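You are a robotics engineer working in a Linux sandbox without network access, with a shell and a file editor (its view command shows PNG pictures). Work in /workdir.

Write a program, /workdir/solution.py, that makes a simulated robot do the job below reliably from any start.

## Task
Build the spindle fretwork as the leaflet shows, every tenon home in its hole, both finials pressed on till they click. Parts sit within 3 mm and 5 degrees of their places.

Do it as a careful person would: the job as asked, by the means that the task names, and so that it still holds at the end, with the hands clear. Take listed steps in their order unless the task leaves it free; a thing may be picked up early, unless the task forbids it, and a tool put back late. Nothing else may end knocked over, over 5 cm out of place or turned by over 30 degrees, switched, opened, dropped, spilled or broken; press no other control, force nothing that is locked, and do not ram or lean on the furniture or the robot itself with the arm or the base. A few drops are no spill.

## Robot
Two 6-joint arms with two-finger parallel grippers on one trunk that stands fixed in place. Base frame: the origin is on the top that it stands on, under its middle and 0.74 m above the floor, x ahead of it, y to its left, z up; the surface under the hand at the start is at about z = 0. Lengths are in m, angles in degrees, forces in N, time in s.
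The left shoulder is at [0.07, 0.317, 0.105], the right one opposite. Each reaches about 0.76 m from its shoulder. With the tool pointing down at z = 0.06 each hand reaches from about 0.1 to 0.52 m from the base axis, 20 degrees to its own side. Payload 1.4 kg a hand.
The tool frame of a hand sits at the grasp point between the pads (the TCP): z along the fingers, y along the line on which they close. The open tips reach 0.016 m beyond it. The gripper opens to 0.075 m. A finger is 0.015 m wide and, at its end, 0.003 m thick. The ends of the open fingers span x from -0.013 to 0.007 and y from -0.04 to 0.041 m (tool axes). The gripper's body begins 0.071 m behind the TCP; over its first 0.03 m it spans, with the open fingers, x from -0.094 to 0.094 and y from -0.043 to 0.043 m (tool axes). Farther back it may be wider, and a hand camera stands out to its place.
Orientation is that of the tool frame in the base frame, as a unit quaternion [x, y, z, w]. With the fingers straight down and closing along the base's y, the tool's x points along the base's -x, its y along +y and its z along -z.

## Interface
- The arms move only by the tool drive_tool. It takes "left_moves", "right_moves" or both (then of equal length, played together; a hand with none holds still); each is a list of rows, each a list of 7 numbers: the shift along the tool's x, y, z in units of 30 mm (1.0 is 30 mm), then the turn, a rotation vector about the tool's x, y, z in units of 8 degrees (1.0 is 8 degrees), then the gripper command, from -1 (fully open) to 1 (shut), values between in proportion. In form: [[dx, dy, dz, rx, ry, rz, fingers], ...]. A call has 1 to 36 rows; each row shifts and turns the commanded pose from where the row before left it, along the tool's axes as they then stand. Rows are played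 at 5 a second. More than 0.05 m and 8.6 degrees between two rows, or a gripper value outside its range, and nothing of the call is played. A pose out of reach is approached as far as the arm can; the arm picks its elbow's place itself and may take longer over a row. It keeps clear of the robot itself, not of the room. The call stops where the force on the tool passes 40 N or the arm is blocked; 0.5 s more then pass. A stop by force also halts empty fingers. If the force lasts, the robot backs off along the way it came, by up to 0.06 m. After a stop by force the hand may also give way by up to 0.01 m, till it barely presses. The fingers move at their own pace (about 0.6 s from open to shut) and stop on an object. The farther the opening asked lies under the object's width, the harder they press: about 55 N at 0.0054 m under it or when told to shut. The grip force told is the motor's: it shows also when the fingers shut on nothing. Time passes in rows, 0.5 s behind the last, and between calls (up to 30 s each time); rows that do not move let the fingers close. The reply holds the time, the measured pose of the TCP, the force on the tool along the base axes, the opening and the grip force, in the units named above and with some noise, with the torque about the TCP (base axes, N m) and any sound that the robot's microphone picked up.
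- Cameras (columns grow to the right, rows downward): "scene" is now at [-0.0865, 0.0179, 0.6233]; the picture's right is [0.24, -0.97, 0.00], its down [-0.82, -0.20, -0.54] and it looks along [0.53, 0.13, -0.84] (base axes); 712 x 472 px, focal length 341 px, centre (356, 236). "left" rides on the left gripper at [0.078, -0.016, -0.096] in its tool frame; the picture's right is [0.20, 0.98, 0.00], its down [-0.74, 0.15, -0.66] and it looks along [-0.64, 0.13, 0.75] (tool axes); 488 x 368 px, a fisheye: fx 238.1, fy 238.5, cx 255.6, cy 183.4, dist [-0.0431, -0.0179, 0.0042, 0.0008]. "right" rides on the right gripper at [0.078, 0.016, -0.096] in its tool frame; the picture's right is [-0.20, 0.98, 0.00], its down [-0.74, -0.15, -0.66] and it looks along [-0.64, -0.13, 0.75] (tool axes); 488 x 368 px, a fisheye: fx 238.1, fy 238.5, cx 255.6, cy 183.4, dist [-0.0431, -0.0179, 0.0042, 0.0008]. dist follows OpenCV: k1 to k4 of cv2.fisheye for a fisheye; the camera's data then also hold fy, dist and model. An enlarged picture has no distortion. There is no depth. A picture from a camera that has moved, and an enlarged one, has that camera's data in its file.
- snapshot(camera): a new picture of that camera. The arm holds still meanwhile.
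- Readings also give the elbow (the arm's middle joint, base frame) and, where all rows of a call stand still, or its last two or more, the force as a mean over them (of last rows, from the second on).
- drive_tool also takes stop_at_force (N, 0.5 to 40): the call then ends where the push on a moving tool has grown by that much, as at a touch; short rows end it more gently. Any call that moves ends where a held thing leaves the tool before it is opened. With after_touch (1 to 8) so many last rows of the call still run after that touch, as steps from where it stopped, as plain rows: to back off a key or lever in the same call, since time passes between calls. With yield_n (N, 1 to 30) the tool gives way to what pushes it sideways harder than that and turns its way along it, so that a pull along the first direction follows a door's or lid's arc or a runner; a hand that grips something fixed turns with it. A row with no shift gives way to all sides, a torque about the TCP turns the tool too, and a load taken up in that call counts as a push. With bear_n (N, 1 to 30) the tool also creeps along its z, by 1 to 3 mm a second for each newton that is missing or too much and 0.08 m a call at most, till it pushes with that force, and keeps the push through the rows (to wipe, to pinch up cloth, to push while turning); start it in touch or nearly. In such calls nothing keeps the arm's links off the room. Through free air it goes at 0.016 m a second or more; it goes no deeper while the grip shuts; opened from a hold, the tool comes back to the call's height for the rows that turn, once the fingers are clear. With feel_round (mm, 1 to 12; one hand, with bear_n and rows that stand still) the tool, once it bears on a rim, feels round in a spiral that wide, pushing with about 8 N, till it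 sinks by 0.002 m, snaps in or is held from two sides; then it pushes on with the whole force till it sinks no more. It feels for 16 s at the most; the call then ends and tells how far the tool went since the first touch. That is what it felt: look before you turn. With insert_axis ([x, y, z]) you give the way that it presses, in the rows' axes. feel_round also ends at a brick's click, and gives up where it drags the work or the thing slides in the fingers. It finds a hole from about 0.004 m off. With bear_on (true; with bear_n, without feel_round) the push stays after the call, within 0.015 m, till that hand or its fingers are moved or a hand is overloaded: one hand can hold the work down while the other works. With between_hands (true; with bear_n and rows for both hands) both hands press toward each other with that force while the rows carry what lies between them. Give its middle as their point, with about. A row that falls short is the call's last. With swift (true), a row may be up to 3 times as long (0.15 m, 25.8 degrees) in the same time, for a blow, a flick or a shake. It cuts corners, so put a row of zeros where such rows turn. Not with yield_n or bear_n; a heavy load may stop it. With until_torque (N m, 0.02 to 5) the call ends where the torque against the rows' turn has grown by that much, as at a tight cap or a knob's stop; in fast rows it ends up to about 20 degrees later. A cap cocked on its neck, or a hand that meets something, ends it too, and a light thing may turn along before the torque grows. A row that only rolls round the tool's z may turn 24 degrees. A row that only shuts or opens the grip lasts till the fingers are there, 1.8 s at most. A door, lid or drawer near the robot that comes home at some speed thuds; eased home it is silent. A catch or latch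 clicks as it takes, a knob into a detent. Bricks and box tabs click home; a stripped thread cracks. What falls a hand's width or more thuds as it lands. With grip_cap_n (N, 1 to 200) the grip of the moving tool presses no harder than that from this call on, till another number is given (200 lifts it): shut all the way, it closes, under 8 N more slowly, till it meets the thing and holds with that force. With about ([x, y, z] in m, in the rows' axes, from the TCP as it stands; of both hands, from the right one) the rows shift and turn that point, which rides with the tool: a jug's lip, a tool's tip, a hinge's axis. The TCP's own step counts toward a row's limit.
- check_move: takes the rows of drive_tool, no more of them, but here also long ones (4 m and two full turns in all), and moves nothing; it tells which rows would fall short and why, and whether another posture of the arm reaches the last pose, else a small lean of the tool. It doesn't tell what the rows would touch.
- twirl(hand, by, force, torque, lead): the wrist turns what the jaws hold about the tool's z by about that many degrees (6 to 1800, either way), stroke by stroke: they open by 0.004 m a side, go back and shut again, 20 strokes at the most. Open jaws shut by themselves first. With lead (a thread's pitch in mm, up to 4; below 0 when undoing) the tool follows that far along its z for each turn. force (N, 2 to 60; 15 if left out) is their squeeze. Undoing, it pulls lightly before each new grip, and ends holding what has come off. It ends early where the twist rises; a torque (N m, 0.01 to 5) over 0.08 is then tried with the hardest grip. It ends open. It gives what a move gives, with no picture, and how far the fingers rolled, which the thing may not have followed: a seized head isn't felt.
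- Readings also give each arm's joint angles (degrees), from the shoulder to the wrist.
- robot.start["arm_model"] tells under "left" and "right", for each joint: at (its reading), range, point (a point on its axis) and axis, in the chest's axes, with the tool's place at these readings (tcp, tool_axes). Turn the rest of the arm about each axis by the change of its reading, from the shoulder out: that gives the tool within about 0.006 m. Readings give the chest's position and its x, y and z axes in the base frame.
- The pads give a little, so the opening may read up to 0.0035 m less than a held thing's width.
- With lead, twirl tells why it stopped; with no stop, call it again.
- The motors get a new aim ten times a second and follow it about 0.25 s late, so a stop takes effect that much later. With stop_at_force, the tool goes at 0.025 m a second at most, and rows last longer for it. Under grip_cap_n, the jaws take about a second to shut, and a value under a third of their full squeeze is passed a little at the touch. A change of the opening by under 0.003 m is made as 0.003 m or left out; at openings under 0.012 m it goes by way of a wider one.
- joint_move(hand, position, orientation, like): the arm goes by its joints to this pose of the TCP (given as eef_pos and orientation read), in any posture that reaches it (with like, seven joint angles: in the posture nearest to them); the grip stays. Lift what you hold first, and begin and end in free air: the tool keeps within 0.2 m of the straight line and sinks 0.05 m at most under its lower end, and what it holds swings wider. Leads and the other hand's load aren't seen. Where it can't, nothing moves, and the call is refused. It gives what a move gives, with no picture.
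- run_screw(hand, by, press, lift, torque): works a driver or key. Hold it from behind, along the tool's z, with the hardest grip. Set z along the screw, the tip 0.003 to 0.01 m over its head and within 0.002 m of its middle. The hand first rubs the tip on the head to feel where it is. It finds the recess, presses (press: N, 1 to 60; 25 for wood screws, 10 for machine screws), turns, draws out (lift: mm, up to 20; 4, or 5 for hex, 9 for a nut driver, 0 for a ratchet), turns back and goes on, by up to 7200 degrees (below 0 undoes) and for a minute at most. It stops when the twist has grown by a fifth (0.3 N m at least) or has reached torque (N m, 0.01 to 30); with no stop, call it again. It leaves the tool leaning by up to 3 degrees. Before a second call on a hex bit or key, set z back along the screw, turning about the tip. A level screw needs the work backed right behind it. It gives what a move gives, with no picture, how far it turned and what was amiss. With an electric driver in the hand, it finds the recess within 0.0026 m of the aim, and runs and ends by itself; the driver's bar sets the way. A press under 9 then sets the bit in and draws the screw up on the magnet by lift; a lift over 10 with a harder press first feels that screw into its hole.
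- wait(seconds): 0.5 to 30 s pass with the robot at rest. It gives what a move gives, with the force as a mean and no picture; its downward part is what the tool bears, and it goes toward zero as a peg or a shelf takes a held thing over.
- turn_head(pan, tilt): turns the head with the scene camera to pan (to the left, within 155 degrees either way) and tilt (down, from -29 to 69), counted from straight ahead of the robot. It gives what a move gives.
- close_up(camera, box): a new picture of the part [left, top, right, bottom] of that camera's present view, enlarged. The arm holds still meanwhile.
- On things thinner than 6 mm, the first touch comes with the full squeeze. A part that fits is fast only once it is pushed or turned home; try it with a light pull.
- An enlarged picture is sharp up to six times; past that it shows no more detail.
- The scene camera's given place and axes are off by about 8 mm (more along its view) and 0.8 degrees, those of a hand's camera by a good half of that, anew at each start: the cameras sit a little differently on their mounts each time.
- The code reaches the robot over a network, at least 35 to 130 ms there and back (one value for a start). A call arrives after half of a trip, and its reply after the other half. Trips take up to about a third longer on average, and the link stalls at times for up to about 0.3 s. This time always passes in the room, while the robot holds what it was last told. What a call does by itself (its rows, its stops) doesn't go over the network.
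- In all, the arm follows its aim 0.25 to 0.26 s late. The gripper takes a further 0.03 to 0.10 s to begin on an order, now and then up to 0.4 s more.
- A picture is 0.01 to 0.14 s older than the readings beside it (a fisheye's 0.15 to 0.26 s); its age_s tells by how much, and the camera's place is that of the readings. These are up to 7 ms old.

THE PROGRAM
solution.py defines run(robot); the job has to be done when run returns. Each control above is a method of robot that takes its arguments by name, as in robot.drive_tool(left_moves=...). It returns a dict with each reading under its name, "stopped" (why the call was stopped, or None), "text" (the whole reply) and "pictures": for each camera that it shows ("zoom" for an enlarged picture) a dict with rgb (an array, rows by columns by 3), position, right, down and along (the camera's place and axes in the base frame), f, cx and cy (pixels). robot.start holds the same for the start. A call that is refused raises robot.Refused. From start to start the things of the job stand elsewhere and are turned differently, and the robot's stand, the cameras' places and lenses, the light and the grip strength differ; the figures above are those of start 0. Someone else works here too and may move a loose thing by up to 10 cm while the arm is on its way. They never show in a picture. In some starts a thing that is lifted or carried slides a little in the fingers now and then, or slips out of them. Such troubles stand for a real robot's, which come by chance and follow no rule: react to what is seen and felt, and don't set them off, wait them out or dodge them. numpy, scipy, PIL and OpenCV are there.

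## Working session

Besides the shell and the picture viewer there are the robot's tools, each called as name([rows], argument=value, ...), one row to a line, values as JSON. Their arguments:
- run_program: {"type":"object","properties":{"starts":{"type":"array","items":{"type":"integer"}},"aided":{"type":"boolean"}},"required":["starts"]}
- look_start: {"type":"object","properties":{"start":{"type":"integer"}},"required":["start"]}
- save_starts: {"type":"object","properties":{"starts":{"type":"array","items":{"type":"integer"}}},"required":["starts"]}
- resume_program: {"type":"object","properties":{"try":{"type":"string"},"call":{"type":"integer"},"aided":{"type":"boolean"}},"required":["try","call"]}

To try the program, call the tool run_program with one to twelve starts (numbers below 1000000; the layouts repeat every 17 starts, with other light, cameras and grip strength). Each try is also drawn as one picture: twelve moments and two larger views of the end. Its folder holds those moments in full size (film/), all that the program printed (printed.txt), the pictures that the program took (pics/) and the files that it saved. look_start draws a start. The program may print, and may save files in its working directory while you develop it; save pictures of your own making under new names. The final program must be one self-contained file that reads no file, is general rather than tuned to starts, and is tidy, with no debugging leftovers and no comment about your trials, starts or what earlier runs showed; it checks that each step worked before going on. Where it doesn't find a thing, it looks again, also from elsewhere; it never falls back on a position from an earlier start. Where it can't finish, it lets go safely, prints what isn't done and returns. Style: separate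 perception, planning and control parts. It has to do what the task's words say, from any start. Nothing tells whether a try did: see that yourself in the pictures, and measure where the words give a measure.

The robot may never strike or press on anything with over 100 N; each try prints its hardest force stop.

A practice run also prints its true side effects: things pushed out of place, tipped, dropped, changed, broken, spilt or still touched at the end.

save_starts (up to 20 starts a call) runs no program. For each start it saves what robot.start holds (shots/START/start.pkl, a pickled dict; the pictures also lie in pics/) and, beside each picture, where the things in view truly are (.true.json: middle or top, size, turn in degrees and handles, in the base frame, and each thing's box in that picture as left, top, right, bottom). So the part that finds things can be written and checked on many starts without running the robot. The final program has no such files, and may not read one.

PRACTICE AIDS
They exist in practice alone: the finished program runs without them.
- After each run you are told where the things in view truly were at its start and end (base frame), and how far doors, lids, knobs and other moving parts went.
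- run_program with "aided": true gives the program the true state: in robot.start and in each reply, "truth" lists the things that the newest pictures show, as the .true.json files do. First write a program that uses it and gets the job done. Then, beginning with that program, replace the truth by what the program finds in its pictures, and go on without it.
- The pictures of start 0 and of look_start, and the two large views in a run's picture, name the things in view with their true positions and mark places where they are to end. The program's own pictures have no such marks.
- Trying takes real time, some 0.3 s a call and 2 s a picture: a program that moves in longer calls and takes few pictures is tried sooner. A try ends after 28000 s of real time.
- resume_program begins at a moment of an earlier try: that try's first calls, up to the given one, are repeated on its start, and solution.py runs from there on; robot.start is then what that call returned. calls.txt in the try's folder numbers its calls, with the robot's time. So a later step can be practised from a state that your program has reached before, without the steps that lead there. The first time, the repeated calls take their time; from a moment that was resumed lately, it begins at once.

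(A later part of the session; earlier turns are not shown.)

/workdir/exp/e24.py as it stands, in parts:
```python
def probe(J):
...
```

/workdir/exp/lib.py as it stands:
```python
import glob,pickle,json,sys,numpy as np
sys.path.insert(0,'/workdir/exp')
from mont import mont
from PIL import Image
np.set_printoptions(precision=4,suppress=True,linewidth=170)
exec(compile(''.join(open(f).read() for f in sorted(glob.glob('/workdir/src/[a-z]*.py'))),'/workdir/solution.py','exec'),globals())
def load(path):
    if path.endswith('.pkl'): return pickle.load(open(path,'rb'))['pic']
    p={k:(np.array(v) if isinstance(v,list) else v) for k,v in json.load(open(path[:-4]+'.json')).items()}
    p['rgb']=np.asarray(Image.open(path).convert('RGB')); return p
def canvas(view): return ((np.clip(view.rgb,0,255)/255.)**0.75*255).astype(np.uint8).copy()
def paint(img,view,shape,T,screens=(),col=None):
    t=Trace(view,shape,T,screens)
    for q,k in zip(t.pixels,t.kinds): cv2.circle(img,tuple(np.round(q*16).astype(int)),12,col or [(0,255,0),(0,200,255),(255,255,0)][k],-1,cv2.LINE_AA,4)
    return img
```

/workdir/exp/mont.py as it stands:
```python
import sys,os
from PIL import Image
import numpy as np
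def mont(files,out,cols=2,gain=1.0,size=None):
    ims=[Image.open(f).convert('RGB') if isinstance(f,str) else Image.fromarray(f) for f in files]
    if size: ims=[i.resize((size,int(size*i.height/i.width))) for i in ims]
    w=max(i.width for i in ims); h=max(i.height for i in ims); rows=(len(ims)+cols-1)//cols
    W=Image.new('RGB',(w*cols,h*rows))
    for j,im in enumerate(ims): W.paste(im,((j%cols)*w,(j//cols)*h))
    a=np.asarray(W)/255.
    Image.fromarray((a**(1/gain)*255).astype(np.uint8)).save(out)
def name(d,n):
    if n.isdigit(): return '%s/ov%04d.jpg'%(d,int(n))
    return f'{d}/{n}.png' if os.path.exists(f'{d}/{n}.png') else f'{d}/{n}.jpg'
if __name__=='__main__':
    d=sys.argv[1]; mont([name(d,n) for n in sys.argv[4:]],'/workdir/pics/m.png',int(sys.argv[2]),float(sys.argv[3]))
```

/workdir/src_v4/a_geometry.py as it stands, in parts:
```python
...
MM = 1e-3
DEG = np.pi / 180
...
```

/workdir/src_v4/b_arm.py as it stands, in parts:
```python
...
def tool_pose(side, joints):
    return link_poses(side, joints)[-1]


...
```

```bash
cd /workdir; cat src/c2_belief.py src/c3_eyes.py
```

```text
# ======================================================================================
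# Perception: what the program believes
# ======================================================================================

class Unknown:
    """Six numbers that are being estimated: a pose or a set of joint angles."""

    def __init__(self, value, first_row):
        self.value, self.rows = value, np.arange(first_row, first_row + 6)

    def nudged(self, change):
        return self.value + change if self.value.ndim == 1 else self.value @ pose_exp(change)


class Table:
    """The frame that everything else is counted from."""

    unknowns = ()

    @staticmethod
    def pose():
        return np.eye(4)


TABLE = Table()


def relative(frame, other):
    """The pose of other as seen from frame."""
    return inverse(frame.pose()) @ other.pose()


class Belief:
    """One Kalman filter over the errors of arms and cameras and the places of all things."""

    def __init__(self):
        self.unknowns, self.cov = [], np.zeros((0, 0))

    def add(self, value, cov):
        self.unknowns.append(Unknown(value, len(self.cov)))
        self.cov = np.pad(self.cov, (0, 6))
        self.loosen(self.unknowns[-1], cov)
        return self.unknowns[-1]

    def loosen(self, unknown, cov):
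        self.cov[np.ix_(unknown.rows, unknown.rows)] += cov

    def fade(self, unknown, share, cov):
        """Keeps only that share of what is known; the rest returns to the covariance given."""
        self.cov[unknown.rows] *= share
        self.cov[:, unknown.rows] *= share
        self.loosen(unknown, (1 - share ** 2) * cov)

    def linearise(self, frame, other):
        """The relative pose of two frames and how it changes with each unknown."""
        T, slopes = relative(frame, other), np.zeros((6, len(self.cov)))
        back = inverse(T)
        for unknown in set(frame.unknowns) ^ set(other.unknowns):
            value = unknown.value
            for row, change in zip(unknown.rows, np.eye(6) * 1e-6):
                unknown.value = unknown.nudged(change)
                slopes[:, row] = pose_log(back @ relative(frame, other)) / 1e-6
                unknown.value = value
        return T, slopes

    def predict(self, frame, other):
        T, slopes = self.linearise(frame, other)
        return T, slopes @ self.cov @ slopes.T

    def fuse(self, frame, other, anchor, information, pull):
        """Takes in a measurement of the relative pose, given as information and pull about the anchor pose."""
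        before, total = [unknown.value for unknown in self.unknowns], np.zeros(len(self.cov))
        for _ in range(3):
            T, slopes = self.linearise(frame, other)
            gain = self.cov @ slopes.T @ np.linalg.inv(np.eye(6) + information @ slopes @ self.cov @ slopes.T)
            total = gain @ (pull - information @ (pose_log(inverse(anchor) @ T) - slopes @ total))
            for unknown, value in zip(self.unknowns, before):
                unknown.value = value
                unknown.value = unknown.nudged(total[unknown.rows])
        self.cov -= gain @ information @ slopes @ self.cov
        self.cov = (self.cov + self.cov.T) / 2

    def bring_down(self, frame, thing):
        """Takes it as known that a thing stands at no height in that frame."""
        T, information = relative(frame, thing), np.diag([0, 0, 1, 0, 0, 0]) / (0.3 * MM) ** 2
        self.fuse(frame, thing, T, information, -T[2, 3] * information[2])

    def hand_over(self, thing, parent):
        """From now on the thing rides on another parent; it stays where it is."""
        thing.place.value, slopes = self.linearise(parent, thing)
        thing.parent = parent
        self.cov[thing.place.rows] = slopes @ self.cov
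        self.cov[:, thing.place.rows] = self.cov @ slopes.T

    def set_down(self, thing, parent, place, cov):
        """Forgets where the thing was and takes it to be at that place on its parent."""
        thing.parent, thing.place.value = parent, place
        self.fade(thing.place, 0.0, cov)


class Thing:
    """A part or a rack, at some place on its parent: the table, another thing or a hand."""

    def __init__(self, kind, parent, place):
        self.kind, self.shape, self.parent, self.place = kind, SHAPES[kind], parent, place
        self.home, self.clicked, self.moved_aside, self.presses, self.balks = False, False, False, 0, 0

    @property
    def unknowns(self):
        return self.parent.unknowns + (self.place,)

    def pose(self):
        return self.parent.pose() @ self.place.value

    def middle(self):
        return carry(self.pose(), self.shape.middle)

    def outline(self, low=-1.0):
        """Points in the table's frame that span the thing; of a rod, only from that height on."""
        shape = self.shape
        if isinstance(shape, Bar):
            points = itertools.product(np.linspace(-1, 1, 12) * shape.half[0], (-shape.half[1], shape.half[1]), (0, shape.size[2]))
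        else:
            heights = np.linspace(max(low, shape.low), shape.high, 8)
            points = [shape.radius * heading(a * np.pi / 3) + height * UP for a in range(6) for height in heights]
        return carry(self.pose(), list(points))

    def ends(self):
        """The points of the thing's frame that lead the way into its seat."""
        return self.shape.holes[[0, -1]] * [1, 1, 0] if isinstance(self.shape, Bar) else self.shape.low * UP[None]

    def rides_on(self, frame):
        return self.parent is frame or isinstance(self.parent, Thing) and self.parent.rides_on(frame)


class Arm:
    """Where a tool truly is: its readings, plus joint offsets, a shifted foot and a drift that comes with moving."""

    DRIFT = spread(1.4, 0.28)

    def __init__(self, belief, side, readings):
        self.belief, self.side, self.gap, self.learnt = belief, side, readings[side + "_finger_gap"], False
        self.offsets = belief.add(np.zeros(6), np.diag(np.array([1.0, 1.0, 1.2, 3.2, 1.8, 3.0]) * DEG) ** 2)
        self.foot = belief.add(pose(p=arm_foot(side)), spread((16, 7, 7), (0.35, 0.6, 0.1)))
        self.drift = belief.add(np.eye(4), self.DRIFT)
        self.unknowns = (self.offsets, self.foot, self.drift)
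        # These errors largely cancel at the finger tips in a working posture.
        self.joints = AT_WORK
        belief.fuse(TABLE, self, self.pose(), np.diag([1, 1, 1, 0, 0, 0]) / (6 * MM) ** 2, np.zeros(6))
        self.joints = joints_for(side, self.read_tool(readings))

    def read_tool(self, readings):
        turn = Rotation.from_quat(readings[self.side + "_orientation"]).as_matrix()
        return pose(turn, readings[self.side + "_eef_pos"])

    def reading(self):
        return tool_pose(self.side, self.joints)

    def moved_to(self, reading):
        joints = joints_for(self.side, reading)
        if joints is not None:
            share = np.exp(-np.linalg.norm(joints - self.joints) / (45 * DEG))
            self.drift.value = blend(np.eye(4), self.drift.value, share)
            self.belief.fade(self.drift, share, self.DRIFT)
            self.joints = joints

    def footing(self):
        return self.foot.value @ pose(p=-arm_foot(self.side))

    def pose(self):
        return self.footing() @ tool_pose(self.side, self.joints + self.offsets.value) @ self.drift.value

    def joints_at(self, T):
        """The joint readings at which the tool truly has pose T, or None."""
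        joints = joints_for(self.side, inverse(self.footing()) @ T @ inverse(self.drift.value))
        return None if joints is None else joints - self.offsets.value

    def balls_at(self, joints, gap, load=()):
        centres, radii = arm_balls(self.side, joints + self.offsets.value, gap, load)
        return carry(self.footing(), centres), radii

    def body(self, joints=None):
        centres, radii = self.balls_at(self.joints if joints is None else joints, self.gap)
        return Cloud(np.c_[centres[0], radii])


class Camera:
    """A camera on a hand, or the scene camera on the table's frame, a little off its told place."""

    def __init__(self, belief, name, picture, parent):
        self.name, self.parent, self.lens = name, parent, picture
        self.size = np.array(picture["rgb"].shape[1::-1])
        self.balance = None
        self.told = camera_pose(picture) if parent is TABLE else inverse(parent.reading()) @ camera_pose(picture)
        self.mount = belief.add(self.told, spread((6, 6, 13), 0.6) if parent is TABLE else spread((3.2, 3.2, 7), 0.35))
        self.unknowns = parent.unknowns + (self.mount,)
        self.fingers = None if parent is TABLE else Thing("fingers", parent, belief.add(np.eye(4), spread((0.4, 0.3, 0.7), 0.15)))

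    def pose(self):
        return self.parent.pose() @ self.mount.value

    def pixels(self, points):
        """Where points of the camera's frame lie in its plain picture."""
        lens, aside = self.lens, np.linalg.norm(points[..., :2], axis=-1, keepdims=True) + 1e-9
        angle = np.arctan2(aside, points[..., 2:])
        if lens.get("model") == "fisheye":
            angle = np.minimum(angle, 80 * DEG)
            out = angle * (1 + sum(k * angle ** (2 * n + 2) for n, k in enumerate(lens["dist"])))
        else:
            out = np.tan(np.minimum(angle, 85 * DEG))
        return points[..., :2] / aside * out * lens["f"] + [lens["cx"], lens["cy"]]

    def covers(self, points):
        pixels = self.pixels(points)
        ahead = points[..., 2] > np.cos(52 * DEG) * np.linalg.norm(points, axis=-1)
        return ((pixels > 2) & (pixels < self.size - 2)).all(-1) & ahead


class World:
    """The arms, the cameras, the things found so far, the spots that they have covered and the tool poses that failed."""

    def __init__(self, start):
        self.belief, self.things, self.ground, self.failures = Belief(), [], [], []
        self.arms = {side: Arm(self.belief, side, start) for side in SIDES}
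        self.cameras = {name: Camera(self.belief, name, start["pictures"][name], self.arms.get(name, TABLE))
                        for name in ("scene", *SIDES)}

    def add(self, kind, parent, place, cov):
        self.things.append(Thing(kind, parent, self.belief.add(place, cov)))
        return self.things[-1]

    def forget(self, thing):
        self.things = [other for other in self.things if other is not thing and not other.rides_on(thing)]

    def carry_over(self, riders, old, new):
        """Puts what rode on a bar on that bar as it was found anew, which may be end for end; failing that, as it was."""
        if new is None:
            self.things.append(old)
            new = old
        turn = pose(rot_z(np.pi if relative(old, new)[0, 0] < 0 else 0))
        for rider in riders:
            if rider.parent is old:
                rider.parent, rider.place.value = new, turn @ rider.place.value
        self.things += riders

    def all_of(self, *kinds):
        return [thing for thing in self.things if thing.kind in kinds]

    def all_on(self, parent):
        return [thing for thing in self.things if thing.parent is parent]

    def free_parts(self, kind):
        return [part for part in self.all_of(kind) if part.parent is TABLE or part.parent in self.all_of("rack")]

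    def riders(self, frame):
        return [thing for thing in self.things if thing.rides_on(frame)]

    def screens(self, camera, but=None):
        """All that may block the view of that camera: (shape, pose in the camera's frame)."""
        back = inverse(camera.pose())
        return [(thing.shape, back @ thing.pose()) for thing in self.things if thing is not but] + self.arm_screens(camera)

    def arm_screens(self, camera):
        back, found = inverse(camera.pose()), []
        for arm in self.arms.values():
            if arm is camera.parent:
                found += [(hull, back @ arm.pose()) for hull in finger_hulls(arm.gap)]
            else:
                found.append((arm.body(), back))
        return found


# ======================================================================================
# Perception: looking at known things
# ======================================================================================

CELL = 2.5 * MM
WORK_AREA = np.stack(np.meshgrid(np.arange(0.02, 0.58, CELL), np.arange(-0.36, 0.64, CELL), 0, indexing="ij"), -1)[:, :, 0]
IN_HOLE = spread((0.2, 0.2, 0.1), (0.2, 0.2, 0.01))
LEANING = respread(spread(0.1, (1.2, 1.2, 0)), pose(p=10 * MM * UP))


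def on_table(shape, T, shift, turn):
    """The covariance of a shape at pose T that may have been slid (mm) and turned (degrees) on the table."""
    return respread(spread((shift, shift, 0), (0, 0, turn)), pose(T[:3, :3], -T[:3, :3] @ shape.middle))


def slid(thing, shift, turn):
    return on_table(thing.shape, thing.pose(), shift, turn)


def in_fingers(thing, shift, turn):
    """The covariance of a held thing that may have slid (mm) and swivelled (degrees) between the pads."""
    return respread(spread((shift, 0.05 * shift, shift), (0.1 * turn, turn, 0.1 * turn)), thing.place.value)


def unscreened(camera, points, chosen, screens):
    """Those of the chosen points (table frame) that no screen hides from the camera."""
    points, chosen = carry(inverse(camera.pose()), points), chosen.copy()
    for screen, T in screens:
        local = carry(inverse(T), points[chosen])
        chosen[chosen] = ~screen.hides(inverse(T)[:3, 3], local, 4 * MM) & (screen.distance(local) > 4 * MM)
    return chosen


def verdict(sightings):
    """True if any view showed a thing, else False if one should have, else None."""
    return True if True in sightings else False if False in sightings else None


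class Eyes:
    """Takes enlarged pictures and corrects the belief by them."""

    def __init__(self, robot, world):
        self.robot, self.world, self.belief = robot, world, world.belief

    def shoot(self, camera, points, pad=8 * MM):
        """An enlarged picture of those of the points (table frame) that the camera covers, or None."""
        points = carry(inverse(camera.pose()), np.reshape(points, (-1, 3)))
        points = points[camera.covers(points)]
        if not len(points):
            return None
        pixels, pad = camera.pixels(points), pad * camera.lens["f"] / np.linalg.norm(points, axis=1, keepdims=True)
        return self.shoot_box(camera, (pixels - pad).min(0), (pixels + pad).max(0))

    def shoot_box(self, camera, low, high):
        middle, half = (low + high) / 2, np.maximum((high - low) / 2, camera.size / 16)
        box = np.r_[np.maximum(middle - half, 0), np.minimum(middle + half, camera.size)]
        picture = self.robot.close_up(camera=camera.name, box=[float(edge) for edge in box])["pictures"]["zoom"]
        if camera.balance is None:
            camera.balance = self.white_balance(View(picture, np.ones(3)), camera)
        return View(picture, camera.balance)

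    def overview(self, camera):
        """A picture of as much of the work area as the camera has before it."""
        if camera.parent is TABLE:
            return self.shoot(camera, WORK_AREA[::10, ::10])
        return self.shoot_box(camera, camera.size * (0.22, 0), camera.size * (0.82, 0.66))

    @staticmethod
    def sample(view, camera, points):
        """The colours at a grid of points in the table's frame, and which of them lie within the view."""
        points = carry(inverse(camera.pose()), points)
        pixels = view.project(points)
        return view.read(view.rgb, pixels), view.holds(pixels) & (points[..., 2] > 0.05)

    def white_balance(self, view, camera):
        """The gains that make the table grey: it is what most of the lighter part of the work area shows."""
        colours, shown = self.sample(view, camera, WORK_AREA[::3, ::3])
        shown = unscreened(camera, WORK_AREA[::3, ::3], shown, self.world.screens(camera))
        colours = colours[shown & (colours.max(-1) < 250)]
        if len(colours) < 50:
            return np.ones(3)
        lightness = colours.mean(1, keepdims=True) + 1
        return 1 / np.median((colours / lightness)[lightness[:, 0] >= np.percentile(lightness, 40)], axis=0)

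    def fit(self, view, camera, thing, leeway=None):
        expected, cov = self.belief.predict(camera, thing)
        cov = cov + spread(0.3, 0.15) + (0 if leeway is None else leeway)
        return align(view, thing.shape, expected, cov, self.world.screens(camera, thing))

    def try_out(self, view, camera, parent, guesses, screens):
        """The fit of each guess (kind, place on the parent, covariance), none of which is taken into the belief."""
        base, base_cov = self.belief.predict(camera, parent)
        return [align(view, SHAPES[kind], base @ place, respread(base_cov, place) + cov + spread(0.3, 0.15), screens)
                for kind, place, cov in guesses]

    def accept(self, camera, thing, fit):
        """Takes a fit into the belief, allowing for what the shapes and the edges cannot tell exactly."""
        sight = thing.shape.middle - inverse(fit.anchor)[:3, 3]
        floor = spread(0.08, 0.03 if isinstance(thing.shape, Bar) else 0.08 * 0.1 / thing.shape.reach)
        floor[:3, :3] += np.outer(sight, sight) * (0.0002 / thing.shape.reach ** 0.7) ** 2
        soften = np.linalg.inv(np.eye(6) + fit.information @ floor)
        self.belief.fuse(camera, thing, fit.anchor, soften @ fit.information, soften @ fit.pull)

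    def observe(self, view, camera, thing, leeways=()):
        """Seeks the thing where it should be, then with each leeway. True or False: seen or not. None: out of sight."""
        fits = []
        for leeway in (None, *leeways):
            fits.append(self.fit(view, camera, thing, leeway))
            if not fits[-1].in_sight:
                return None
            if fits[-1].good:
                if leeway is not None:
                    self.belief.loosen(thing.place, leeway)
                self.accept(camera, thing, fits[-1])
                return True
        if fits[0].fair and leeways and fits[0].quality > max(fit.quality for fit in fits) - 0.05:
            self.accept(camera, thing, fits[0])
            return True
        return False

    def observe_fingers(self, view, camera):
        """Finds how a hand's camera sits on its mount from the outline of the fully open fingers."""
        expected, cov = self.belief.predict(camera, camera.fingers)
        fit = align(view, camera.fingers.shape, expected, cov + spread(0.2, 0.1))
        if fit.good and fit.quality > 0.7:
            self.accept(camera, camera.fingers, fit)

    def observe_setting(self, view, camera, base, part):
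        """Takes the bearings from the bar that a base stands on and from what it carries near a part; tells if any is seen."""
        if base is TABLE:
            return True
        while base.parent is not TABLE:
            base = base.parent
        sightings = [self.observe(view, camera, base, [slid(base, 3, 2)])]
        riders = [rider for rider in self.world.riders(base) if rider is not part]
        riders.sort(key=lambda rider: rider.shape.distance(carry(inverse(rider.pose()), [part.middle()]))[0])
        for rider in riders[:None if isinstance(part.shape, Bar) else 3]:
            sightings.append(self.observe(view, camera, rider, [LEANING] if rider.kind in RODS else []))
        return verdict(sightings)

    def gauge(self, view, camera, part, seat):
        """Finds how high above its seat a part stands. True or False: seen or plainly not there. None: cannot tell."""
        play = spread((0.3, 0.3, 3), (1.2, 1.2, 0.15))
        guesses = [(part.kind, shifted(seat.place, height * UP), play) for height in np.arange(0, seat.stroke + 3 * MM, 6 * MM)]
        fits = self.try_out(view, camera, seat.base, guesses, self.world.screens(camera, part))
        fit, (_, place, _) = max(zip(fits, guesses), key=lambda pair: pair[0].merit if pair[0].in_sight else 0)
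        if fit.good and fit.quality > 0.62:
            self.belief.set_down(part, seat.base, place, play)
            self.accept(camera, part, fit)
            return True
        return False if fit.quality < 0.4 and all(fit.in_sight and fit.open_share > 0.4 for fit in fits) else None
```

```bash
cd /workdir; cat exp/e30.py; cat /tmp/p2.py; ls /tmp/*.py /tmp/*.pkl; cat exp/mk.sh; cat exp/t6.py
```

```text
def body(J):
    S=J.survey; rng=np.random.default_rng(0); out=[]
    for h in S.hands.values(): h.rise()
    S.find_frame()
    for side,N in (('right',700),('left',700)):
        S.park(); h=S.hands[side]; S.hand=h; sg=SIDES[side]
        hub=np.array([-50*sg,10,62,84,0,0])*DEG; h.travel_to(hub); h.set_fingers(.045); T0=h.arm.reading(); n=0
        o='left' if side=='right' else 'right'; c2,r2=arm_balls(o,PARKED[o],.075)
        while n<N:
            p=np.array([rng.uniform(.03,.25),rng.uniform(-.1,.4)*(-sg if side=='right' or n%2 else sg),rng.uniform(.01,.06) if n%3 else rng.uniform(.05,.3)])
            T=pose(rot_z(rng.uniform(0,7))@rot_y(np.pi-rng.uniform(0,50)*DEG)@rot_z(rng.uniform(0,7)),p); j=joints_for(side,T)
            if j is None or joint_room(side,j)<2*DEG: continue
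            c,r=arm_balls(side,j,.045); own=(cdist(c[0][22:],c[0][:10])-r[22:,None]-r[:10]).min()
            d=min((cdist(c[0],c2[0])-r[:,None]-r2).min(),(POLE.distance(c[0])-r).min(),own)
            if not -.01<d<.06: continue
            ch=pose_log(inverse(T0)@T); row=[*map(float,ch/np.repeat([ROW_SHIFT,ROW_TURN],3)),h.fingers]
            try: t=S.eyes.robot.check_move(**{side+'_moves':[row]})['text']
            except Exception as e: t='EXC %s'%e
            out.append((side,hub,j,t)); n+=1
    pickle.dump(out,open('probe.pkl','wb'))
def run(robot): main(robot,body)
import sys; sys.path.insert(0,'/workdir/exp')
from lib import *
np.set_printoptions(precision=0,suppress=True,linewidth=200)
P=pickle.load(open('runs/027_start0/probe.pkl','rb'))
D=[(s,j,"body" in t) for s,h,j,t in P if t.startswith('every') or "body" in t and 'no clear' in t]
M=np.array([1,-1,1,1,-1,-1])
J=np.array([j if s=='left' else j*[-1,1,1,1,-1,-1] for s,j,b in D]); y=np.array([b for *_,b in D])
c,r=arm_balls('left',J,.045); c2,r2=arm_balls('right',PARKED['right'],.075)
F={'other':(np.linalg.norm(c[:,:,None]-c2[0,:5],axis=3)-r[:,None]-r2[:5]).min((1,2)),'pole':np.array([(POLE.distance(x)-r).min() for x in c]),
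   'own':(np.linalg.norm(c[:,22:,None]-c[:,None,:10],axis=3)-r[22:,None]-r[:10]).min((1,2))}
which=np.argmin(list(F.values()),0)
for k,(n,f) in enumerate(F.items()):
    print(n,[ '%d:%d/%d'%(a,(y&m).sum(),m.sum()) for a in range(-10,60,10) for m in [(which==k)&(f>=a*MM)&(f<(a+10)*MM)]])
T=tool_pose('left',J)
for i in np.nonzero(y)[0][::4]: print(T[i,:3,3]/MM,'z',T[i,:3,2]*100,'x',T[i,:3,0]*100,J[i]/DEG,{n:round(f[i]/MM) for n,f in F.items()})
pickle.dump((J,y),open('/tmp/Jy.pkl','wb'))
/tmp/Jy.pkl
/tmp/all.py
/tmp/e1.py
/tmp/e2.py
/tmp/e3.py
/tmp/e4.py
/tmp/e5.py
/tmp/e6.py
/tmp/ed1.py
/tmp/ed2.py
/tmp/ed3.py
/tmp/ed4.py
/tmp/ed5.py
/tmp/p1.py
/tmp/p2.py
/tmp/sub.py
#!/bin/sh
# mk.sh eN : src + dev wrapper + experiment -> solution.py
cd /workdir; cat src/[a-z]*.py exp/dev.py > solution.py; for f in "$@"; do cat exp/$f.py >> solution.py; done; python3 -m py_compile solution.py
# offline: plan the whole job on the truth of each layout
from truthworld import *
import time,os
np.set_printoptions(precision=2,suppress=True,linewidth=200)
def tilt_of(g): return round((180-np.degrees(np.arctan2(g.tool[0,2],g.tool[2,2]))+180)%360-180)
for k in map(int,sys.argv[1:]):
    w,start=make_world(k); t0=time.process_time()
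    for t in w.all_on(TABLE): w.ground+=list(t.outline()[:,:2])
    cur='left'; out=[]; w.arms['left'].learnt=True
    def pick(f):
        global cur
        ps=[p for p in (f(a) for a in w.arms.values()) if p]
        if not ps: return None
        p=max(ps,key=lambda p:p.merit+(p.arm.side==cur)+(p.arm.side=='left')); cur=p.arm.side; return p
    d=lambda p:'%s%d%s(%.0f)'%(p.arm.side[0].upper(),tilt_of(p.grip),'@%d'%(p.grip.tool[0,3]/MM) if p.part.kind=='top rail' else '',p.merit) if p else 'NONE'
    def relay(part,seat,later):
        rl=plan_relay(w,later,part,seat)
        if not rl: return ''
        w.belief.set_down(part,rl[1].base,rl[1].place,spread(1,1)); return 'RELAY %s%s%s>'%(d(rl[0]),'E' if rl[0].grip.width>.04 else '',(rl[1].pose()[:2,3]/MM).round())
    for step in (('ball',4),('finial',1)):
        for part in w.free_parts(step[0]):
            later=foreseen(w,step); e=ease_of_taking(later,part)
            if e<-5: 
                n=ease_of_taking(w,part); out.append('[%s later %.1f now %.1f %s]'%(part.kind,e,n,relay(part,seat_for(later,*step),later) if e<-6 and n>e+2 else ''))
    out.append('(%.0fs)'%(time.process_time()-t0))
    for kind,hole in STEPS:
        seat=seat_for(w,kind,hole); parts=w.free_parts(kind); txt=kind[:2]+str(hole)+':'
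        if not parts: out.append(txt+'unknown'); w.add(kind,seat.base,seat.place,spread(1,1)); continue
        if kind=='top rail' and os.environ.get('STRAIGHT'):
            out.append('{'+' '.join(d(pick(lambda a:plan_pressing(w,a,occupant(w,seat_for(w,*s)),seat_for(w,*s)))) for s in STEPS[:7])+'}')
        f=lambda a:best_plan(plan_transfer(w,a,p,p.pose(),seat,grips_for(kind)) for p in parts)
        p=pick(f)
        if p is None or p.merit<AWKWARD:
            for part in parts:
                r=relay(part,seat,w)
                if r: txt+=r; p=pick(f); break
        txt+=d(p); part=p.part if p else parts[0]
        if kind in('ball','finial','top rail'):
            w.belief.set_down(part,seat.base,shifted(seat.place,seat.slack*UP),spread(1,1)); txt+='+'+d(pick(lambda a:plan_pressing(w,a,part,seat)))
        w.belief.set_down(part,seat.base,seat.place,spread(1,1))
        if kind not in RODS: out.append(txt)
    print(k,' '.join(out),'cpu %.0f'%(time.process_time()-t0),flush=True)
```

```bash
cd /workdir; cat src/f1_survey.py; cat /tmp/sub.py
```

```text
# ======================================================================================
# Control: looking around
# ======================================================================================

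BARS = {"bottom rail": 1, "top rail": 1, "rack": 2}
KIT = collections.Counter(kind for kind, _ in STEPS)
TOUR = ((0, 35, 0.4), (35, 45, 0.3), (-30, 30, 0.3), (30, 45, 0.3), (-35, 55, 0.3), (20, 25, 0.35))


class Survey:
    """Moves the arms out of the scene camera's way, or their cameras about, to learn where everything is."""

    def __init__(self, robot):
        self.world = World(robot.start)
        self.eyes = Eyes(robot, self.world)
        self.finder, self.scene = Finder(self.eyes), self.world.cameras["scene"]
        self.hands = {side: Hand(robot, self.world, side) for side in SIDES}
        self.hand, self.unsorted = None, {}

    def park(self):
        """Clears the scene camera's view; a held part stays over the table, and the long top rail where it is."""
        for hand in sorted(self.hands.values(), key=lambda hand: hand is not self.hand):
            if hand.held() is None:
                hand.park()
            elif hand.held().kind != "top rail":
                hand.travel_to(np.r_[SIDES[hand.side] * 50 * DEG, TUCKED[1:]])

    def use(self, side):
        """Makes way for that arm and, the first time, learns its errors."""
        for hand in self.hands.values():
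            if hand.side != side:
                hand.park()
        self.hand = self.hands[side]
        if not self.hand.arm.learnt:
            self.learn_arm(self.hand)
            self.hand.arm.learnt = True
        return self.hand

    def sides_by_ease(self, target):
        """The arms to look at a spot with: the one that holds a part, else both, the handier one first."""
        return ([side for side, hand in self.hands.items() if hand.held()]
                or sorted(SIDES, key=lambda side: np.linalg.norm(target - arm_foot(side)) - 0.25 * self.world.arms[side].learnt))

    def view_from_hand(self, side, target, *wish):
        """Takes a hand to where its camera sees the target; gives that camera, or None if there is no such place."""
        hand = self.use(side)
        joints = plan_viewpoint(self.world, hand.arm, target, *wish)
        if joints is None:
            return None
        hand.travel_to(joints)
        return hand.camera

    def observe_bars(self, view, camera, target):
        bars = [bar for bar in self.world.all_on(TABLE) if bar.kind in BARS]
        for bar in sorted(bars, key=lambda bar: np.linalg.norm(bar.middle() - target)):
            self.eyes.observe(view, camera, bar)

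    def learn_arm(self, hand):
        """Finds the errors of an arm and its camera by looking at the nearest rails and racks from several sides."""
        bars = [bar.middle() for bar in self.world.all_on(TABLE) if bar.kind in BARS]
        bars.sort(key=lambda middle: np.linalg.norm(middle - arm_foot(hand.side)))
        for target, wish in zip(itertools.cycle(bars[:3]), TOUR):
            joints = plan_viewpoint(self.world, hand.arm, target, *wish)
            if joints is not None:
                hand.travel_to(joints)
                view = self.eyes.overview(hand.camera)
                self.eyes.observe_fingers(view, hand.camera)
                self.observe_bars(view, hand.camera, target)

    def outlooks(self, cells, unseen):
        """Cameras to look with: the scene camera with the arms in ever new places, and the hands' over the unseen cells."""
        yield self.scene
        self.park()
        yield self.scene
        spots = list(WORK_AREA[48::60, 40::64].reshape(-1, 3))
        for _ in range(14):
            interest = unseen * np.exp(np.minimum(Fence(self.world.ground).distance(cells), 0) / 0.08)
            leads = self.finder.leads
            target = leads.pop(0) if leads else spots.pop(np.argmax((cdist(spots, cells) < 0.11) @ interest))
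            camera = self.view_from_hand(self.sides_by_ease(target)[0], target, 0, 15, 0.35)
            if camera is not None:
                yield camera
                yield self.scene

    def search(self, wanted):
        """Looks from one place after another till at least that many things of each kind are known."""
        def missing():
            return [kind for kind, count in wanted.items() if len(self.world.all_of(kind)) < count]

        cells = WORK_AREA[::4, ::4].reshape(-1, 3) + 12 * MM * UP
        unseen, fresh = np.ones(len(cells)), np.ones(len(cells), bool)
        for camera in self.outlooks(cells, unseen) if missing() else ():
            covered = camera.covers(carry(inverse(camera.pose()), cells))
            shown = unscreened(camera, cells, covered, self.world.screens(camera))
            if camera is self.scene and (shown & fresh).sum() < 20:
                continue
            view = self.eyes.overview(camera)
            if camera is self.scene:
                fresh &= ~shown
            else:
                self.observe_bars(view, camera, camera.pose()[:3, 3])
            unseen[shown & self.eyes.sample(view, camera, cells[None])[1][0]] *= 0.1
            self.find_bars(view, camera)
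            self.finder.find_loose(view, camera, [kind for kind, count in KIT.items() if len(self.world.all_of(kind)) < count])
            if not missing():
                break

    def find_bars(self, view, camera):
        for kind, count in BARS.items():
            for _ in range(count - len(self.world.all_of(kind))):
                bar = self.finder.find_bar(view, camera, kind)
                if bar is not None and kind == "rack":
                    self.doubt_holes(bar)

    def doubt_holes(self, rack):
        """All holes of a rack are to be looked at; till then those that seem free count as holding the thickest rod."""
        for hole in free_holes(self.world, rack):
            self.world.add("post", rack, pose(p=hole), IN_HOLE)
        self.unsorted.update({rod: [] for rod in self.world.all_on(rack)})

    def doubt(self, part):
        """A part was not seen where it should be."""
        if part.parent in self.world.all_of("rack"):
            self.doubt_holes(part.parent)
        else:
            self.world.forget(part)

    def sort_rods(self):
        """Looks at the racks from the side to tell what stands in their doubtful holes."""
        for rack in self.world.all_of("rack"):
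            rods, target = [rod for rod in self.world.all_on(rack) if rod in self.unsorted], rack.middle() + 60 * MM * UP
            for side, tilt, offset in itertools.product(self.sides_by_ease(target), (50, 35), (0, 35)):
                if all(is_clear(self.unsorted[rod]) for rod in rods):
                    break
                outward, across = target - arm_foot(side), rack.pose()[:3, 1]
                swing = np.arctan(np.cross(outward, across)[2] / (outward @ across + 1e-9)) / DEG
                camera = self.view_from_hand(side, target, np.clip(swing, -55, 55) - np.sign(swing) * offset, tilt, 0.35)
                view = camera and self.eyes.shoot(camera, np.concatenate([thing.outline() for thing in (rack, *rods)]))
                if view and self.eyes.observe(view, camera, rack, [slid(rack, 3, 2)]):
                    for rod in rods:
                        self.unsorted[rod] += self.finder.rod_scores(view, camera, rod)
            if rods and not any(self.unsorted[rod] for rod in rods):
                self.world.forget(rack)
                raise Trouble("a rack is not where it was")
            for rod in rods:
                kind = rod_kind(self.unsorted.pop(rod))
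                self.world.forget(rod)
                if kind is not None:
                    self.world.add(kind, rack, rod.place.value, IN_HOLE)

    def check_on(self, thing):
        """Forgets a thing that is gone from its spot; a bottom rail that carries parts is only let go for a newly found one."""
        view = self.eyes.shoot(self.scene, thing.outline(), 25 * MM)
        if view and self.eyes.observe(view, self.scene, thing, [slid(thing, 3, 2), slid(thing, 10, 6)]) is False:
            riders = self.world.riders(thing)
            self.world.forget(thing)
            if riders and thing.kind == "bottom rail":
                self.world.carry_over(riders, thing, self.finder.find_bar(self.eyes.overview(self.scene), self.scene, thing.kind))

    def find_frame(self):
        """Checks on what lies on the table and seeks the rails and racks that are not known."""
        self.park()
        for thing in self.world.all_on(TABLE):
            self.check_on(thing)
        self.search(BARS)
        if not self.world.all_of("bottom rail"):
            raise Trouble("the bottom rail is not to be found")

    def find_kit(self):
        """Seeks whatever else is missing of the kit."""
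        self.use(self.hand.side if self.hand else self.sides_by_ease(self.world.all_of("bottom rail")[0].middle())[0])
        self.sort_rods()
        self.search(KIT)
        self.finder.leads.clear()
        if any(len(self.world.all_of(kind)) < KIT[kind] for kind in RODS):
            for rack in self.world.all_of("rack"):
                self.doubt_holes(rack)
        self.sort_rods()
def sub(path,old,new):
    p='/workdir/src/'+path; s=open(p).read(); assert s.count(old)==1,(path,s.count(old),old); open(p,'w').write(s.replace(old,new))
```

```bash
cd /workdir; export OMP_NUM_THREADS=1; cat exp/lib.py | head -30; cat > /tmp/p3.py <<'E'
import sys; sys.path.insert(0,'/workdir/exp')
from lib import *
np.set_printoptions(precision=0,suppress=True,linewidth=200)
P=pickle.load(open('runs/027_start0/probe.pkl','rb'))
import collections,re
print(collections.Counter(re.sub(r'[-\d.]+','N',t)[:230] for s,h,j,t in P).most_common(12))
J,y=pickle.load(open('/tmp/Jy.pkl','rb')); print(len(y),y.sum())
T=tool_pose('left',J)
for i in np.nonzero(y)[0]: print(T[i,:3,3]/MM,'z',T[i,:3,2]*100,'x',T[i,:3,0]*100,J[i]/DEG)
E
python3 /tmp/p3.py
```

```text
import glob,pickle,json,sys,numpy as np
sys.path.insert(0,'/workdir/exp')
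from mont import mont
from PIL import Image
np.set_printoptions(precision=4,suppress=True,linewidth=170)
exec(compile(''.join(open(f).read() for f in sorted(glob.glob('/workdir/src/[a-z]*.py'))),'/workdir/solution.py','exec'),globals())
def load(path):
    if path.endswith('.pkl'): return pickle.load(open(path,'rb'))['pic']
    p={k:(np.array(v) if isinstance(v,list) else v) for k,v in json.load(open(path[:-4]+'.json')).items()}
    p['rgb']=np.asarray(Image.open(path).convert('RGB')); return p
def canvas(view): return ((np.clip(view.rgb,0,255)/255.)**0.75*255).astype(np.uint8).copy()
def paint(img,view,shape,T,screens=(),col=None):
    t=Trace(view,shape,T,screens)
    for q,k in zip(t.pixels,t.kinds): cv2.circle(img,tuple(np.round(q*16).astype(int)),12,col or [(0,255,0),(0,200,255),(255,255,0)][k],-1,cv2.LINE_AA,4)
    return img
[('every row is in reach', 1272), ("left hand would fall short: row N (row N: the arm would meet the robot's body; short by N m and N degrees; no clear posture reaches the last pose from here)", 27), ("left hand would fall short: row N (row N: the arm would meet the robot's body; short by N m and N degrees; no clear posture reaches the last pose from here; it does with the tool turned by [N, N, N] degrees about the base axes)", 25), ("right hand would fall short: row N (row N: the arm would meet the robot's body; short by N m and N degrees; no clear posture reaches the last pose from here; it does with the tool turned by [N, N, N] degrees about the base axes)", 19), ("right hand would fall short: row N (row N: the arm would meet the robot's body; short by N m and N degrees; no clear posture reaches the last pose from here)", 18), ('left hand would fall short: row N (row N: joint N at its end (N is at the shoulder); short by N m and N degrees;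 another posture of the arm reaches the last pose)', 17), ('right hand would fall short: row N (row N: joint N at its end (N is at the shoulder); short by N m and N degrees; another posture of the arm reaches the last pose)', 8), ("left hand would fall short: row N (row N: the arm would meet the robot's body; short by N m and N degrees; another posture of the arm reaches the last pose)", 6), ('left hand would fall short: row N (row N: joint N at its end (N is at the shoulder); short by N m and N degrees; no clear posture reaches the last pose from here)', 3), ("right hand would fall short: row N (row N: the arm would meet the robot's body; short by N m and N degrees; another posture of the arm reaches the last pose)", 2), ('right hand would fall short: row N (row N: joint N at its end (N is at the shoulder); short by N m and N degrees; no clear posture reaches the last pose from here)', 1), ('right hand would fall short: row N (row N: the arm would meet the other arm; short by N m and N degrees; no clear posture reaches the last pose from here)', 1)]
1361 89
[ 104. -233.   55.] z [-14. -75. -65.] x [-14.  66. -74.] [-80.  30.  94.   8.  16.  -2.]
[  44. -209.   51.] z [-32. -22. -92.] x [-88.  43.  20.] [-81.  54.  49.  68.  20. -59.]
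[45. 66. 23.] z [-44.  -3. -90.] x [-52.  82.  24.] [-73.  11. 124.  52.  26. -17.]
[  91. -224.   27.] z [-49. -27. -83.] x [ 56.  64. -53.] [-80.  59.  39.  69.  32.  51.]
[  98. -191.   59.] z [-24. -42. -88.] x [ 95.   8. -30.] [-85.  29.  86.  40.  16.  83.]
[67. 45. 53.] z [-20. -38. -90.] x [-34.  89. -30.] [-77. -10. 132.  39.  16.  -7.]
[ 238. -274.   19.] z [ 61. -43. -67.] x [-79. -46. -42.] [-77.  46.  77.  18. -29. -86.]
[  48. -169.   24.] z [-20. -24. -95.] x [-64.  77.  -6.] [-84.  43.  70.  54.  13. -35.]
[ 150. -244.   13.] z [-15. -41. -90.] x [ 95. -31.  -2.] [-81.  42.  78.  37.  12. 114.]
[ 40. -71.  11.] z [-30. -27. -91.] x [ 14.  94. -32.] [-86.  22. 106.  37.  19.  12.]
[  84. -230.   19.] z [-71. -24. -66.] x [ 70. -25. -67.] [-77.  54.  57.  63.  49. 109.]
[ 201. -232.   19.] z [ 12. -75. -64.] x [96. -8. 28.] [-79.  33. 112. -15.   1. 112.]
[  35. -172.   59.] z [-36. -53. -77.] x [  3.  82. -57.] [-85.  27.  92.  28.  24.   6.]
[ 100. -234.   35.] z [-10. -18. -98.] x [-96. -25.  14.] [-79.  56.  45.  70.   7. -95.]
[78. 25. 50.] z [-16.  25. -96.] x [-14.  95.  27.] [-82.  27.  93.  75.   7.  -0.]
[80. 85. 36.] z [ 45. -49. -75.] x [85. 50. 19.] [-121.  -15.  151.   30.  -39.   38.]
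[  73. -193.   52.] z [-32. -64. -70.] x [-81. -21.  55.] [ -75.   26.  111.    6.   28. -109.]
[  85. -191.   43.] z [-35. -50. -79.] x [ 93.  -8. -37.] [-84.  25.  99.  25.  24.  88.]
[76. 76. 12.] z [ -9. -70. -71.] x [-25.  71. -66.] [-73. -35. 164.   9.  17.  -2.]
[  96. -188.   31.] z [-36. -40. -85.] x [ -3.  91. -41.] [-78.  42.  71.  47.  26.  10.]
[51. 22. 43.] z [-15. -57. -81.] x [-99.   7.  14.] [-72. -19. 151.  16.  19. -76.]
[  77. -174.   52.] z [-21. -30. -93.] x [-31.  92. -22.] [-82.  42.  64.  58.  15. -10.]
[82. 22. 15.] z [   1.   -1. -100.] x [-58.  82.  -2.] [-82.  14. 114.  51.  -1. -27.]
[ 102. -229.   46.] z [-43. -59. -68.] x [-75. -18.  63.] [ -71.   39.   92.   18.   37. -105.]
[31. 83. 41.] z [ 72. -24. -65.] x [66. 54. 53.] [-131.   19.  125.   61.  -44.   11.]
[  71. -208.   12.] z [-20.  -1. -98.] x [-94. -27.  20.] [-80.  61.  42.  79.  12. -96.]
[ 248. -266.   15.] z [ 68. -23. -70.] x [-73.  -7. -68.] [-78.  60.  45.  47. -38. -67.]
[64. 32. 49.] z [-23. -51. -83.] x [-58.  75. -30.] [-73. -13. 139.  27.  22. -21.]
[ 201. -249.   35.] z [ 59. -21. -78.] x [-78.  10. -61.] [-81.  59.  40.  60. -33. -65.]
[  80. -200.   26.] z [ 10. -39. -92.] x [-99.  -8.  -7.] [-84.  33.  88.  35.  -3. -87.]
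[  51. -218.   21.] z [ -3. -73. -68.] x [-92.  28. -26.] [-85.  29. 109.  -5.   5. -64.]
[39. 73. 54.] z [ 33. -62. -71.] x [-35.  62. -71.] [-112.  -32.  151.   29.  -33.  -42.]
[  59. -212.   36.] z [-12. -64. -76.] x [-70.  60. -40.] [-83.  31.  96.  14.  11. -39.]
[ 222. -220.   22.] z [ 54. -23. -81.] x [-76.  29. -58.] [-78.  51.  57.  50. -29. -51.]
[ 113. -243.   26.] z [-32. -53. -79.] x [-23.  85. -47.] [-77.  49.  62.  39.  25.  -2.]
[ 59. -13.  58.] z [-12. -19. -98.] x [-68.  73.  -6.] [-81.   9. 110.  50.   8. -34.]
[  70. -229.   56.] z [-59. -29. -75.] x [ 57.  50. -65.] [-81.  57.  40.  69.  39.  57.]
[ 64. -18.  19.] z [-32. -12. -94.] x [-69. -66.  31.] [ -72.   10.  125.   45.   20. -115.]
[75. 11. 10.] z [-27.  -7. -96.] x [-28.  96.   1.] [-77.  18. 112.  49.  16.  -4.]
[ 94. 204.  39.] z [-70.  24. -68.] x [ 47.  87. -18.] [-53.   9. 131.  81.  25.  79.]
[ 46. 392.  17.] z [ 54. -29. -79.] x [78. 53. 33.] [139.   5. 143.  69.   7. -67.]
[115. 384.  42.] z [ -5. -35. -94.] x [-89. -41.  20.] [ 57.  -7. 136.  70.   8.  32.]
[  32. -217.   13.] z [-63. -14. -77.] x [-76. -12.  64.] [-77.  62.  52.  66.  40. -87.]
[ 51. 169.  37.] z [-63. -26. -73.] x [ 37.  73. -58.] [-56. -21. 147.  65.  42.  73.]
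[117. 185.  49.] z [ -4. -20. -98.] x [ 47.  86. -20.] [-70. -37. 146.  61.   6.  47.]
[123. 140.  37.] z [-29. -56. -78.] x [-12. -78.  61.] [-16. -22. 159.  53.  38. -90.]
[  83. -206.   14.] z [-38. -21. -90.] x [ 93.  -6. -37.] [-85.  45.  67.  57.  23.  95.]
[ 58. 134.  16.] z [   6.   -5. -100.] x [-84. -55.  -3.] [ -80.  -29.  151.   55.   -3. -112.]
[ 53. 163.  16.] z [ 63.  18. -76.] x [-19.  98.   8.] [-116.   12.  131.   67.  -29.  -43.]
[107. 369.  14.] z [-39. -14. -91.] x [-72.  66.  21.] [ 24.  -8. 147.  66.  -2.  63.]
[ 216. -206.   19.] z [ 63. -19. -75.] x [-77.   2. -64.] [-80.  46.  69.  44. -36. -68.]
[ 87. 168.  58.] z [ 33.  16. -93.] x [91. 20. 36.] [-112.  -11.  137.   70.  -14.   53.]
[64. 48. 34.] z [-34.  26. -91.] x [-38.  84.  38.] [-77.  26. 102.  72.  16. -11.]
[  72. -146.   15.] z [-24.  -3. -97.] x [ 29.  95. -10.] [-85.  53.  53.  73.  14.  22.]
[  38. -218.   15.] z [-11.  -4. -99.] x [-99.  -4.  11.] [-85.  64.  34.  80.   7. -88.]
[135. 223.  40.] z [  4. -12. -99.] x [-100.   -5.   -4.] [-26. -35. 148.  62.   5. -29.]
[ 129. -293.   59.] z [ -5. -58. -81.] x [-37.  77. -52.] [-80.  60.  35.  50.   9. -14.]
[ 38. 160.  54.] z [ 51.  41. -75.] x [55. 52. 65.] [-119.   19.  120.   80.  -14.   13.]
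[172. 279. 107.] z [ 19. -62. -76.] x [ 18. -74.  65.] [ 58. -19. 142.  86.  29. -39.]
[ 176. -205.   23.] z [ 25. -46. -85.] x [ 68.  71. -19.] [-85.  38.  83.  29. -12.  49.]
[ 51. 186.  51.] z [-13.  14. -98.] x [-97. -24.   9.] [-66. -25. 143.  73.   4. -80.]
[167. 219.  18.] z [ 27.  15. -95.] x [83. 46. 31.] [-78. -25. 154.  56. -17.  72.]
[ 75. 178.  20.] z [ -8.  13. -99.] x [-68.  71.  15.] [-72. -11. 141.  58.   2. -25.]
[ 78. 167.  28.] z [-20. -39. -90.] x [-93. -22.  30.] [-33. -35. 158.  55.  26. -49.]
[126. 353.  28.] z [-40.   3. -91.] x [-65.  69.  31.] [  7.  -9. 144.  68.  -4.  50.]
[ 58. 196.  59.] z [ 40.   9. -91.] x [91.  3. 41.] [-132.  -14.  141.   74.  -14.   43.]
[ 116. -243.   48.] z [ 37. -24. -90.] x [-92. -26. -30.] [-86.  49.  54.  60. -20. -96.]
[114.  74.  32.] z [ 30. -56. -77.] x [-27.  72. -64.] [-85. -31. 155.  19. -14. -12.]
[114. 161.  29.] z [-11. -29. -95.] x [ 24.  92. -31.] [-65. -31. 148.  50.  13.  39.]
[ 61. 198.  37.] z [  1.  17. -99.] x [ 99. -16.  -2.] [-109.  -27.  146.   71.    3.   80.]
[ 114. -135.   25.] z [   7.    6. -100.] x [  6. 100.   6.] [-85.  57.  43.  83.  -4.   8.]
[  66. -180.   26.] z [-45. -21. -87.] x [ 88. -25. -40.] [-84.  36.  81.  52.  28. 104.]
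[191. 225.  51.] z [ 49.  20. -85.] x [73. 43. 53.] [-82. -25. 153.  61. -31.  66.]
[ 94. 163.  78.] z [ 16.  -4. -99.] x [  4. 100.  -3.] [-88. -22. 133.  67.  -9.   4.]
[ 83. 154.  29.] z [-13. -11. -99.] x [ 76.  63. -17.] [-86. -26. 145.  54.   8.  54.]
[ 88. 237.  23.] z [-52.  43. -74.] x [ 2. 87. 49.] [-57.  13. 137.  71.  11.  31.]
[59. 30. 52.] z [-27. -29. -92.] x [-81.  59.   6.] [-72.  -2. 128.  43.  20. -39.]
[ 124. -212.   13.] z [-39. -53. -75.] x [ 14.  77. -62.] [-75.  42.  78.  32.  31.  23.]
[ 32. 155.  33.] z [   2.   -6. -100.] x [-99.  12.  -2.] [-85. -29. 147.  59.  -1. -78.]
[153. 141.  27.] z [ 60.  -7. -80.] x [ 79. -10.  60.] [-106.  -13.  155.   45.  -37.   79.]
[  95. -214.   60.] z [-36. -54. -76.] x [ 90. -42. -12.] [-82.  25.  99.  23.  25. 113.]
[  35. -232.   22.] z [-45. -51. -74.] x [-84.  53.  15.] [-80.  45.  80.  26.  32. -59.]
[ 53. 165.  28.] z [-31.   3. -95.] x [-88. -39.  28.] [-56. -19. 148.  62.  14. -77.]
[  41. -188.   44.] z [-42. -20. -89.] x [-19.  97. -13.] [-83.  56.  44.  71.  26.  -5.]
[  56. -185.   16.] z [-33.  -7. -94.] x [-93. -16.  34.] [-79.  51.  61.  67.  20. -89.]
[  52. -175.   10.] z [  -7.   -5. -100.] x [-86. -51.   9.] [ -85.   42.   75.   61.    5. -116.]
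[  61. -167.   43.] z [-52. -26. -82.] x [ 67.  46. -57.] [-83.  38.  75.  54.  33.  60.]
[ 82. 174.  43.] z [ -8.  20. -98.] x [ 90. -41. -16.] [-92. -25. 142.  74.   5. 114.]
[ 76. 385.  34.] z [   1.   -0. -100.] x [ 35. -94.   0.] [ 90. -32. 148.  64.   0. -20.]
```

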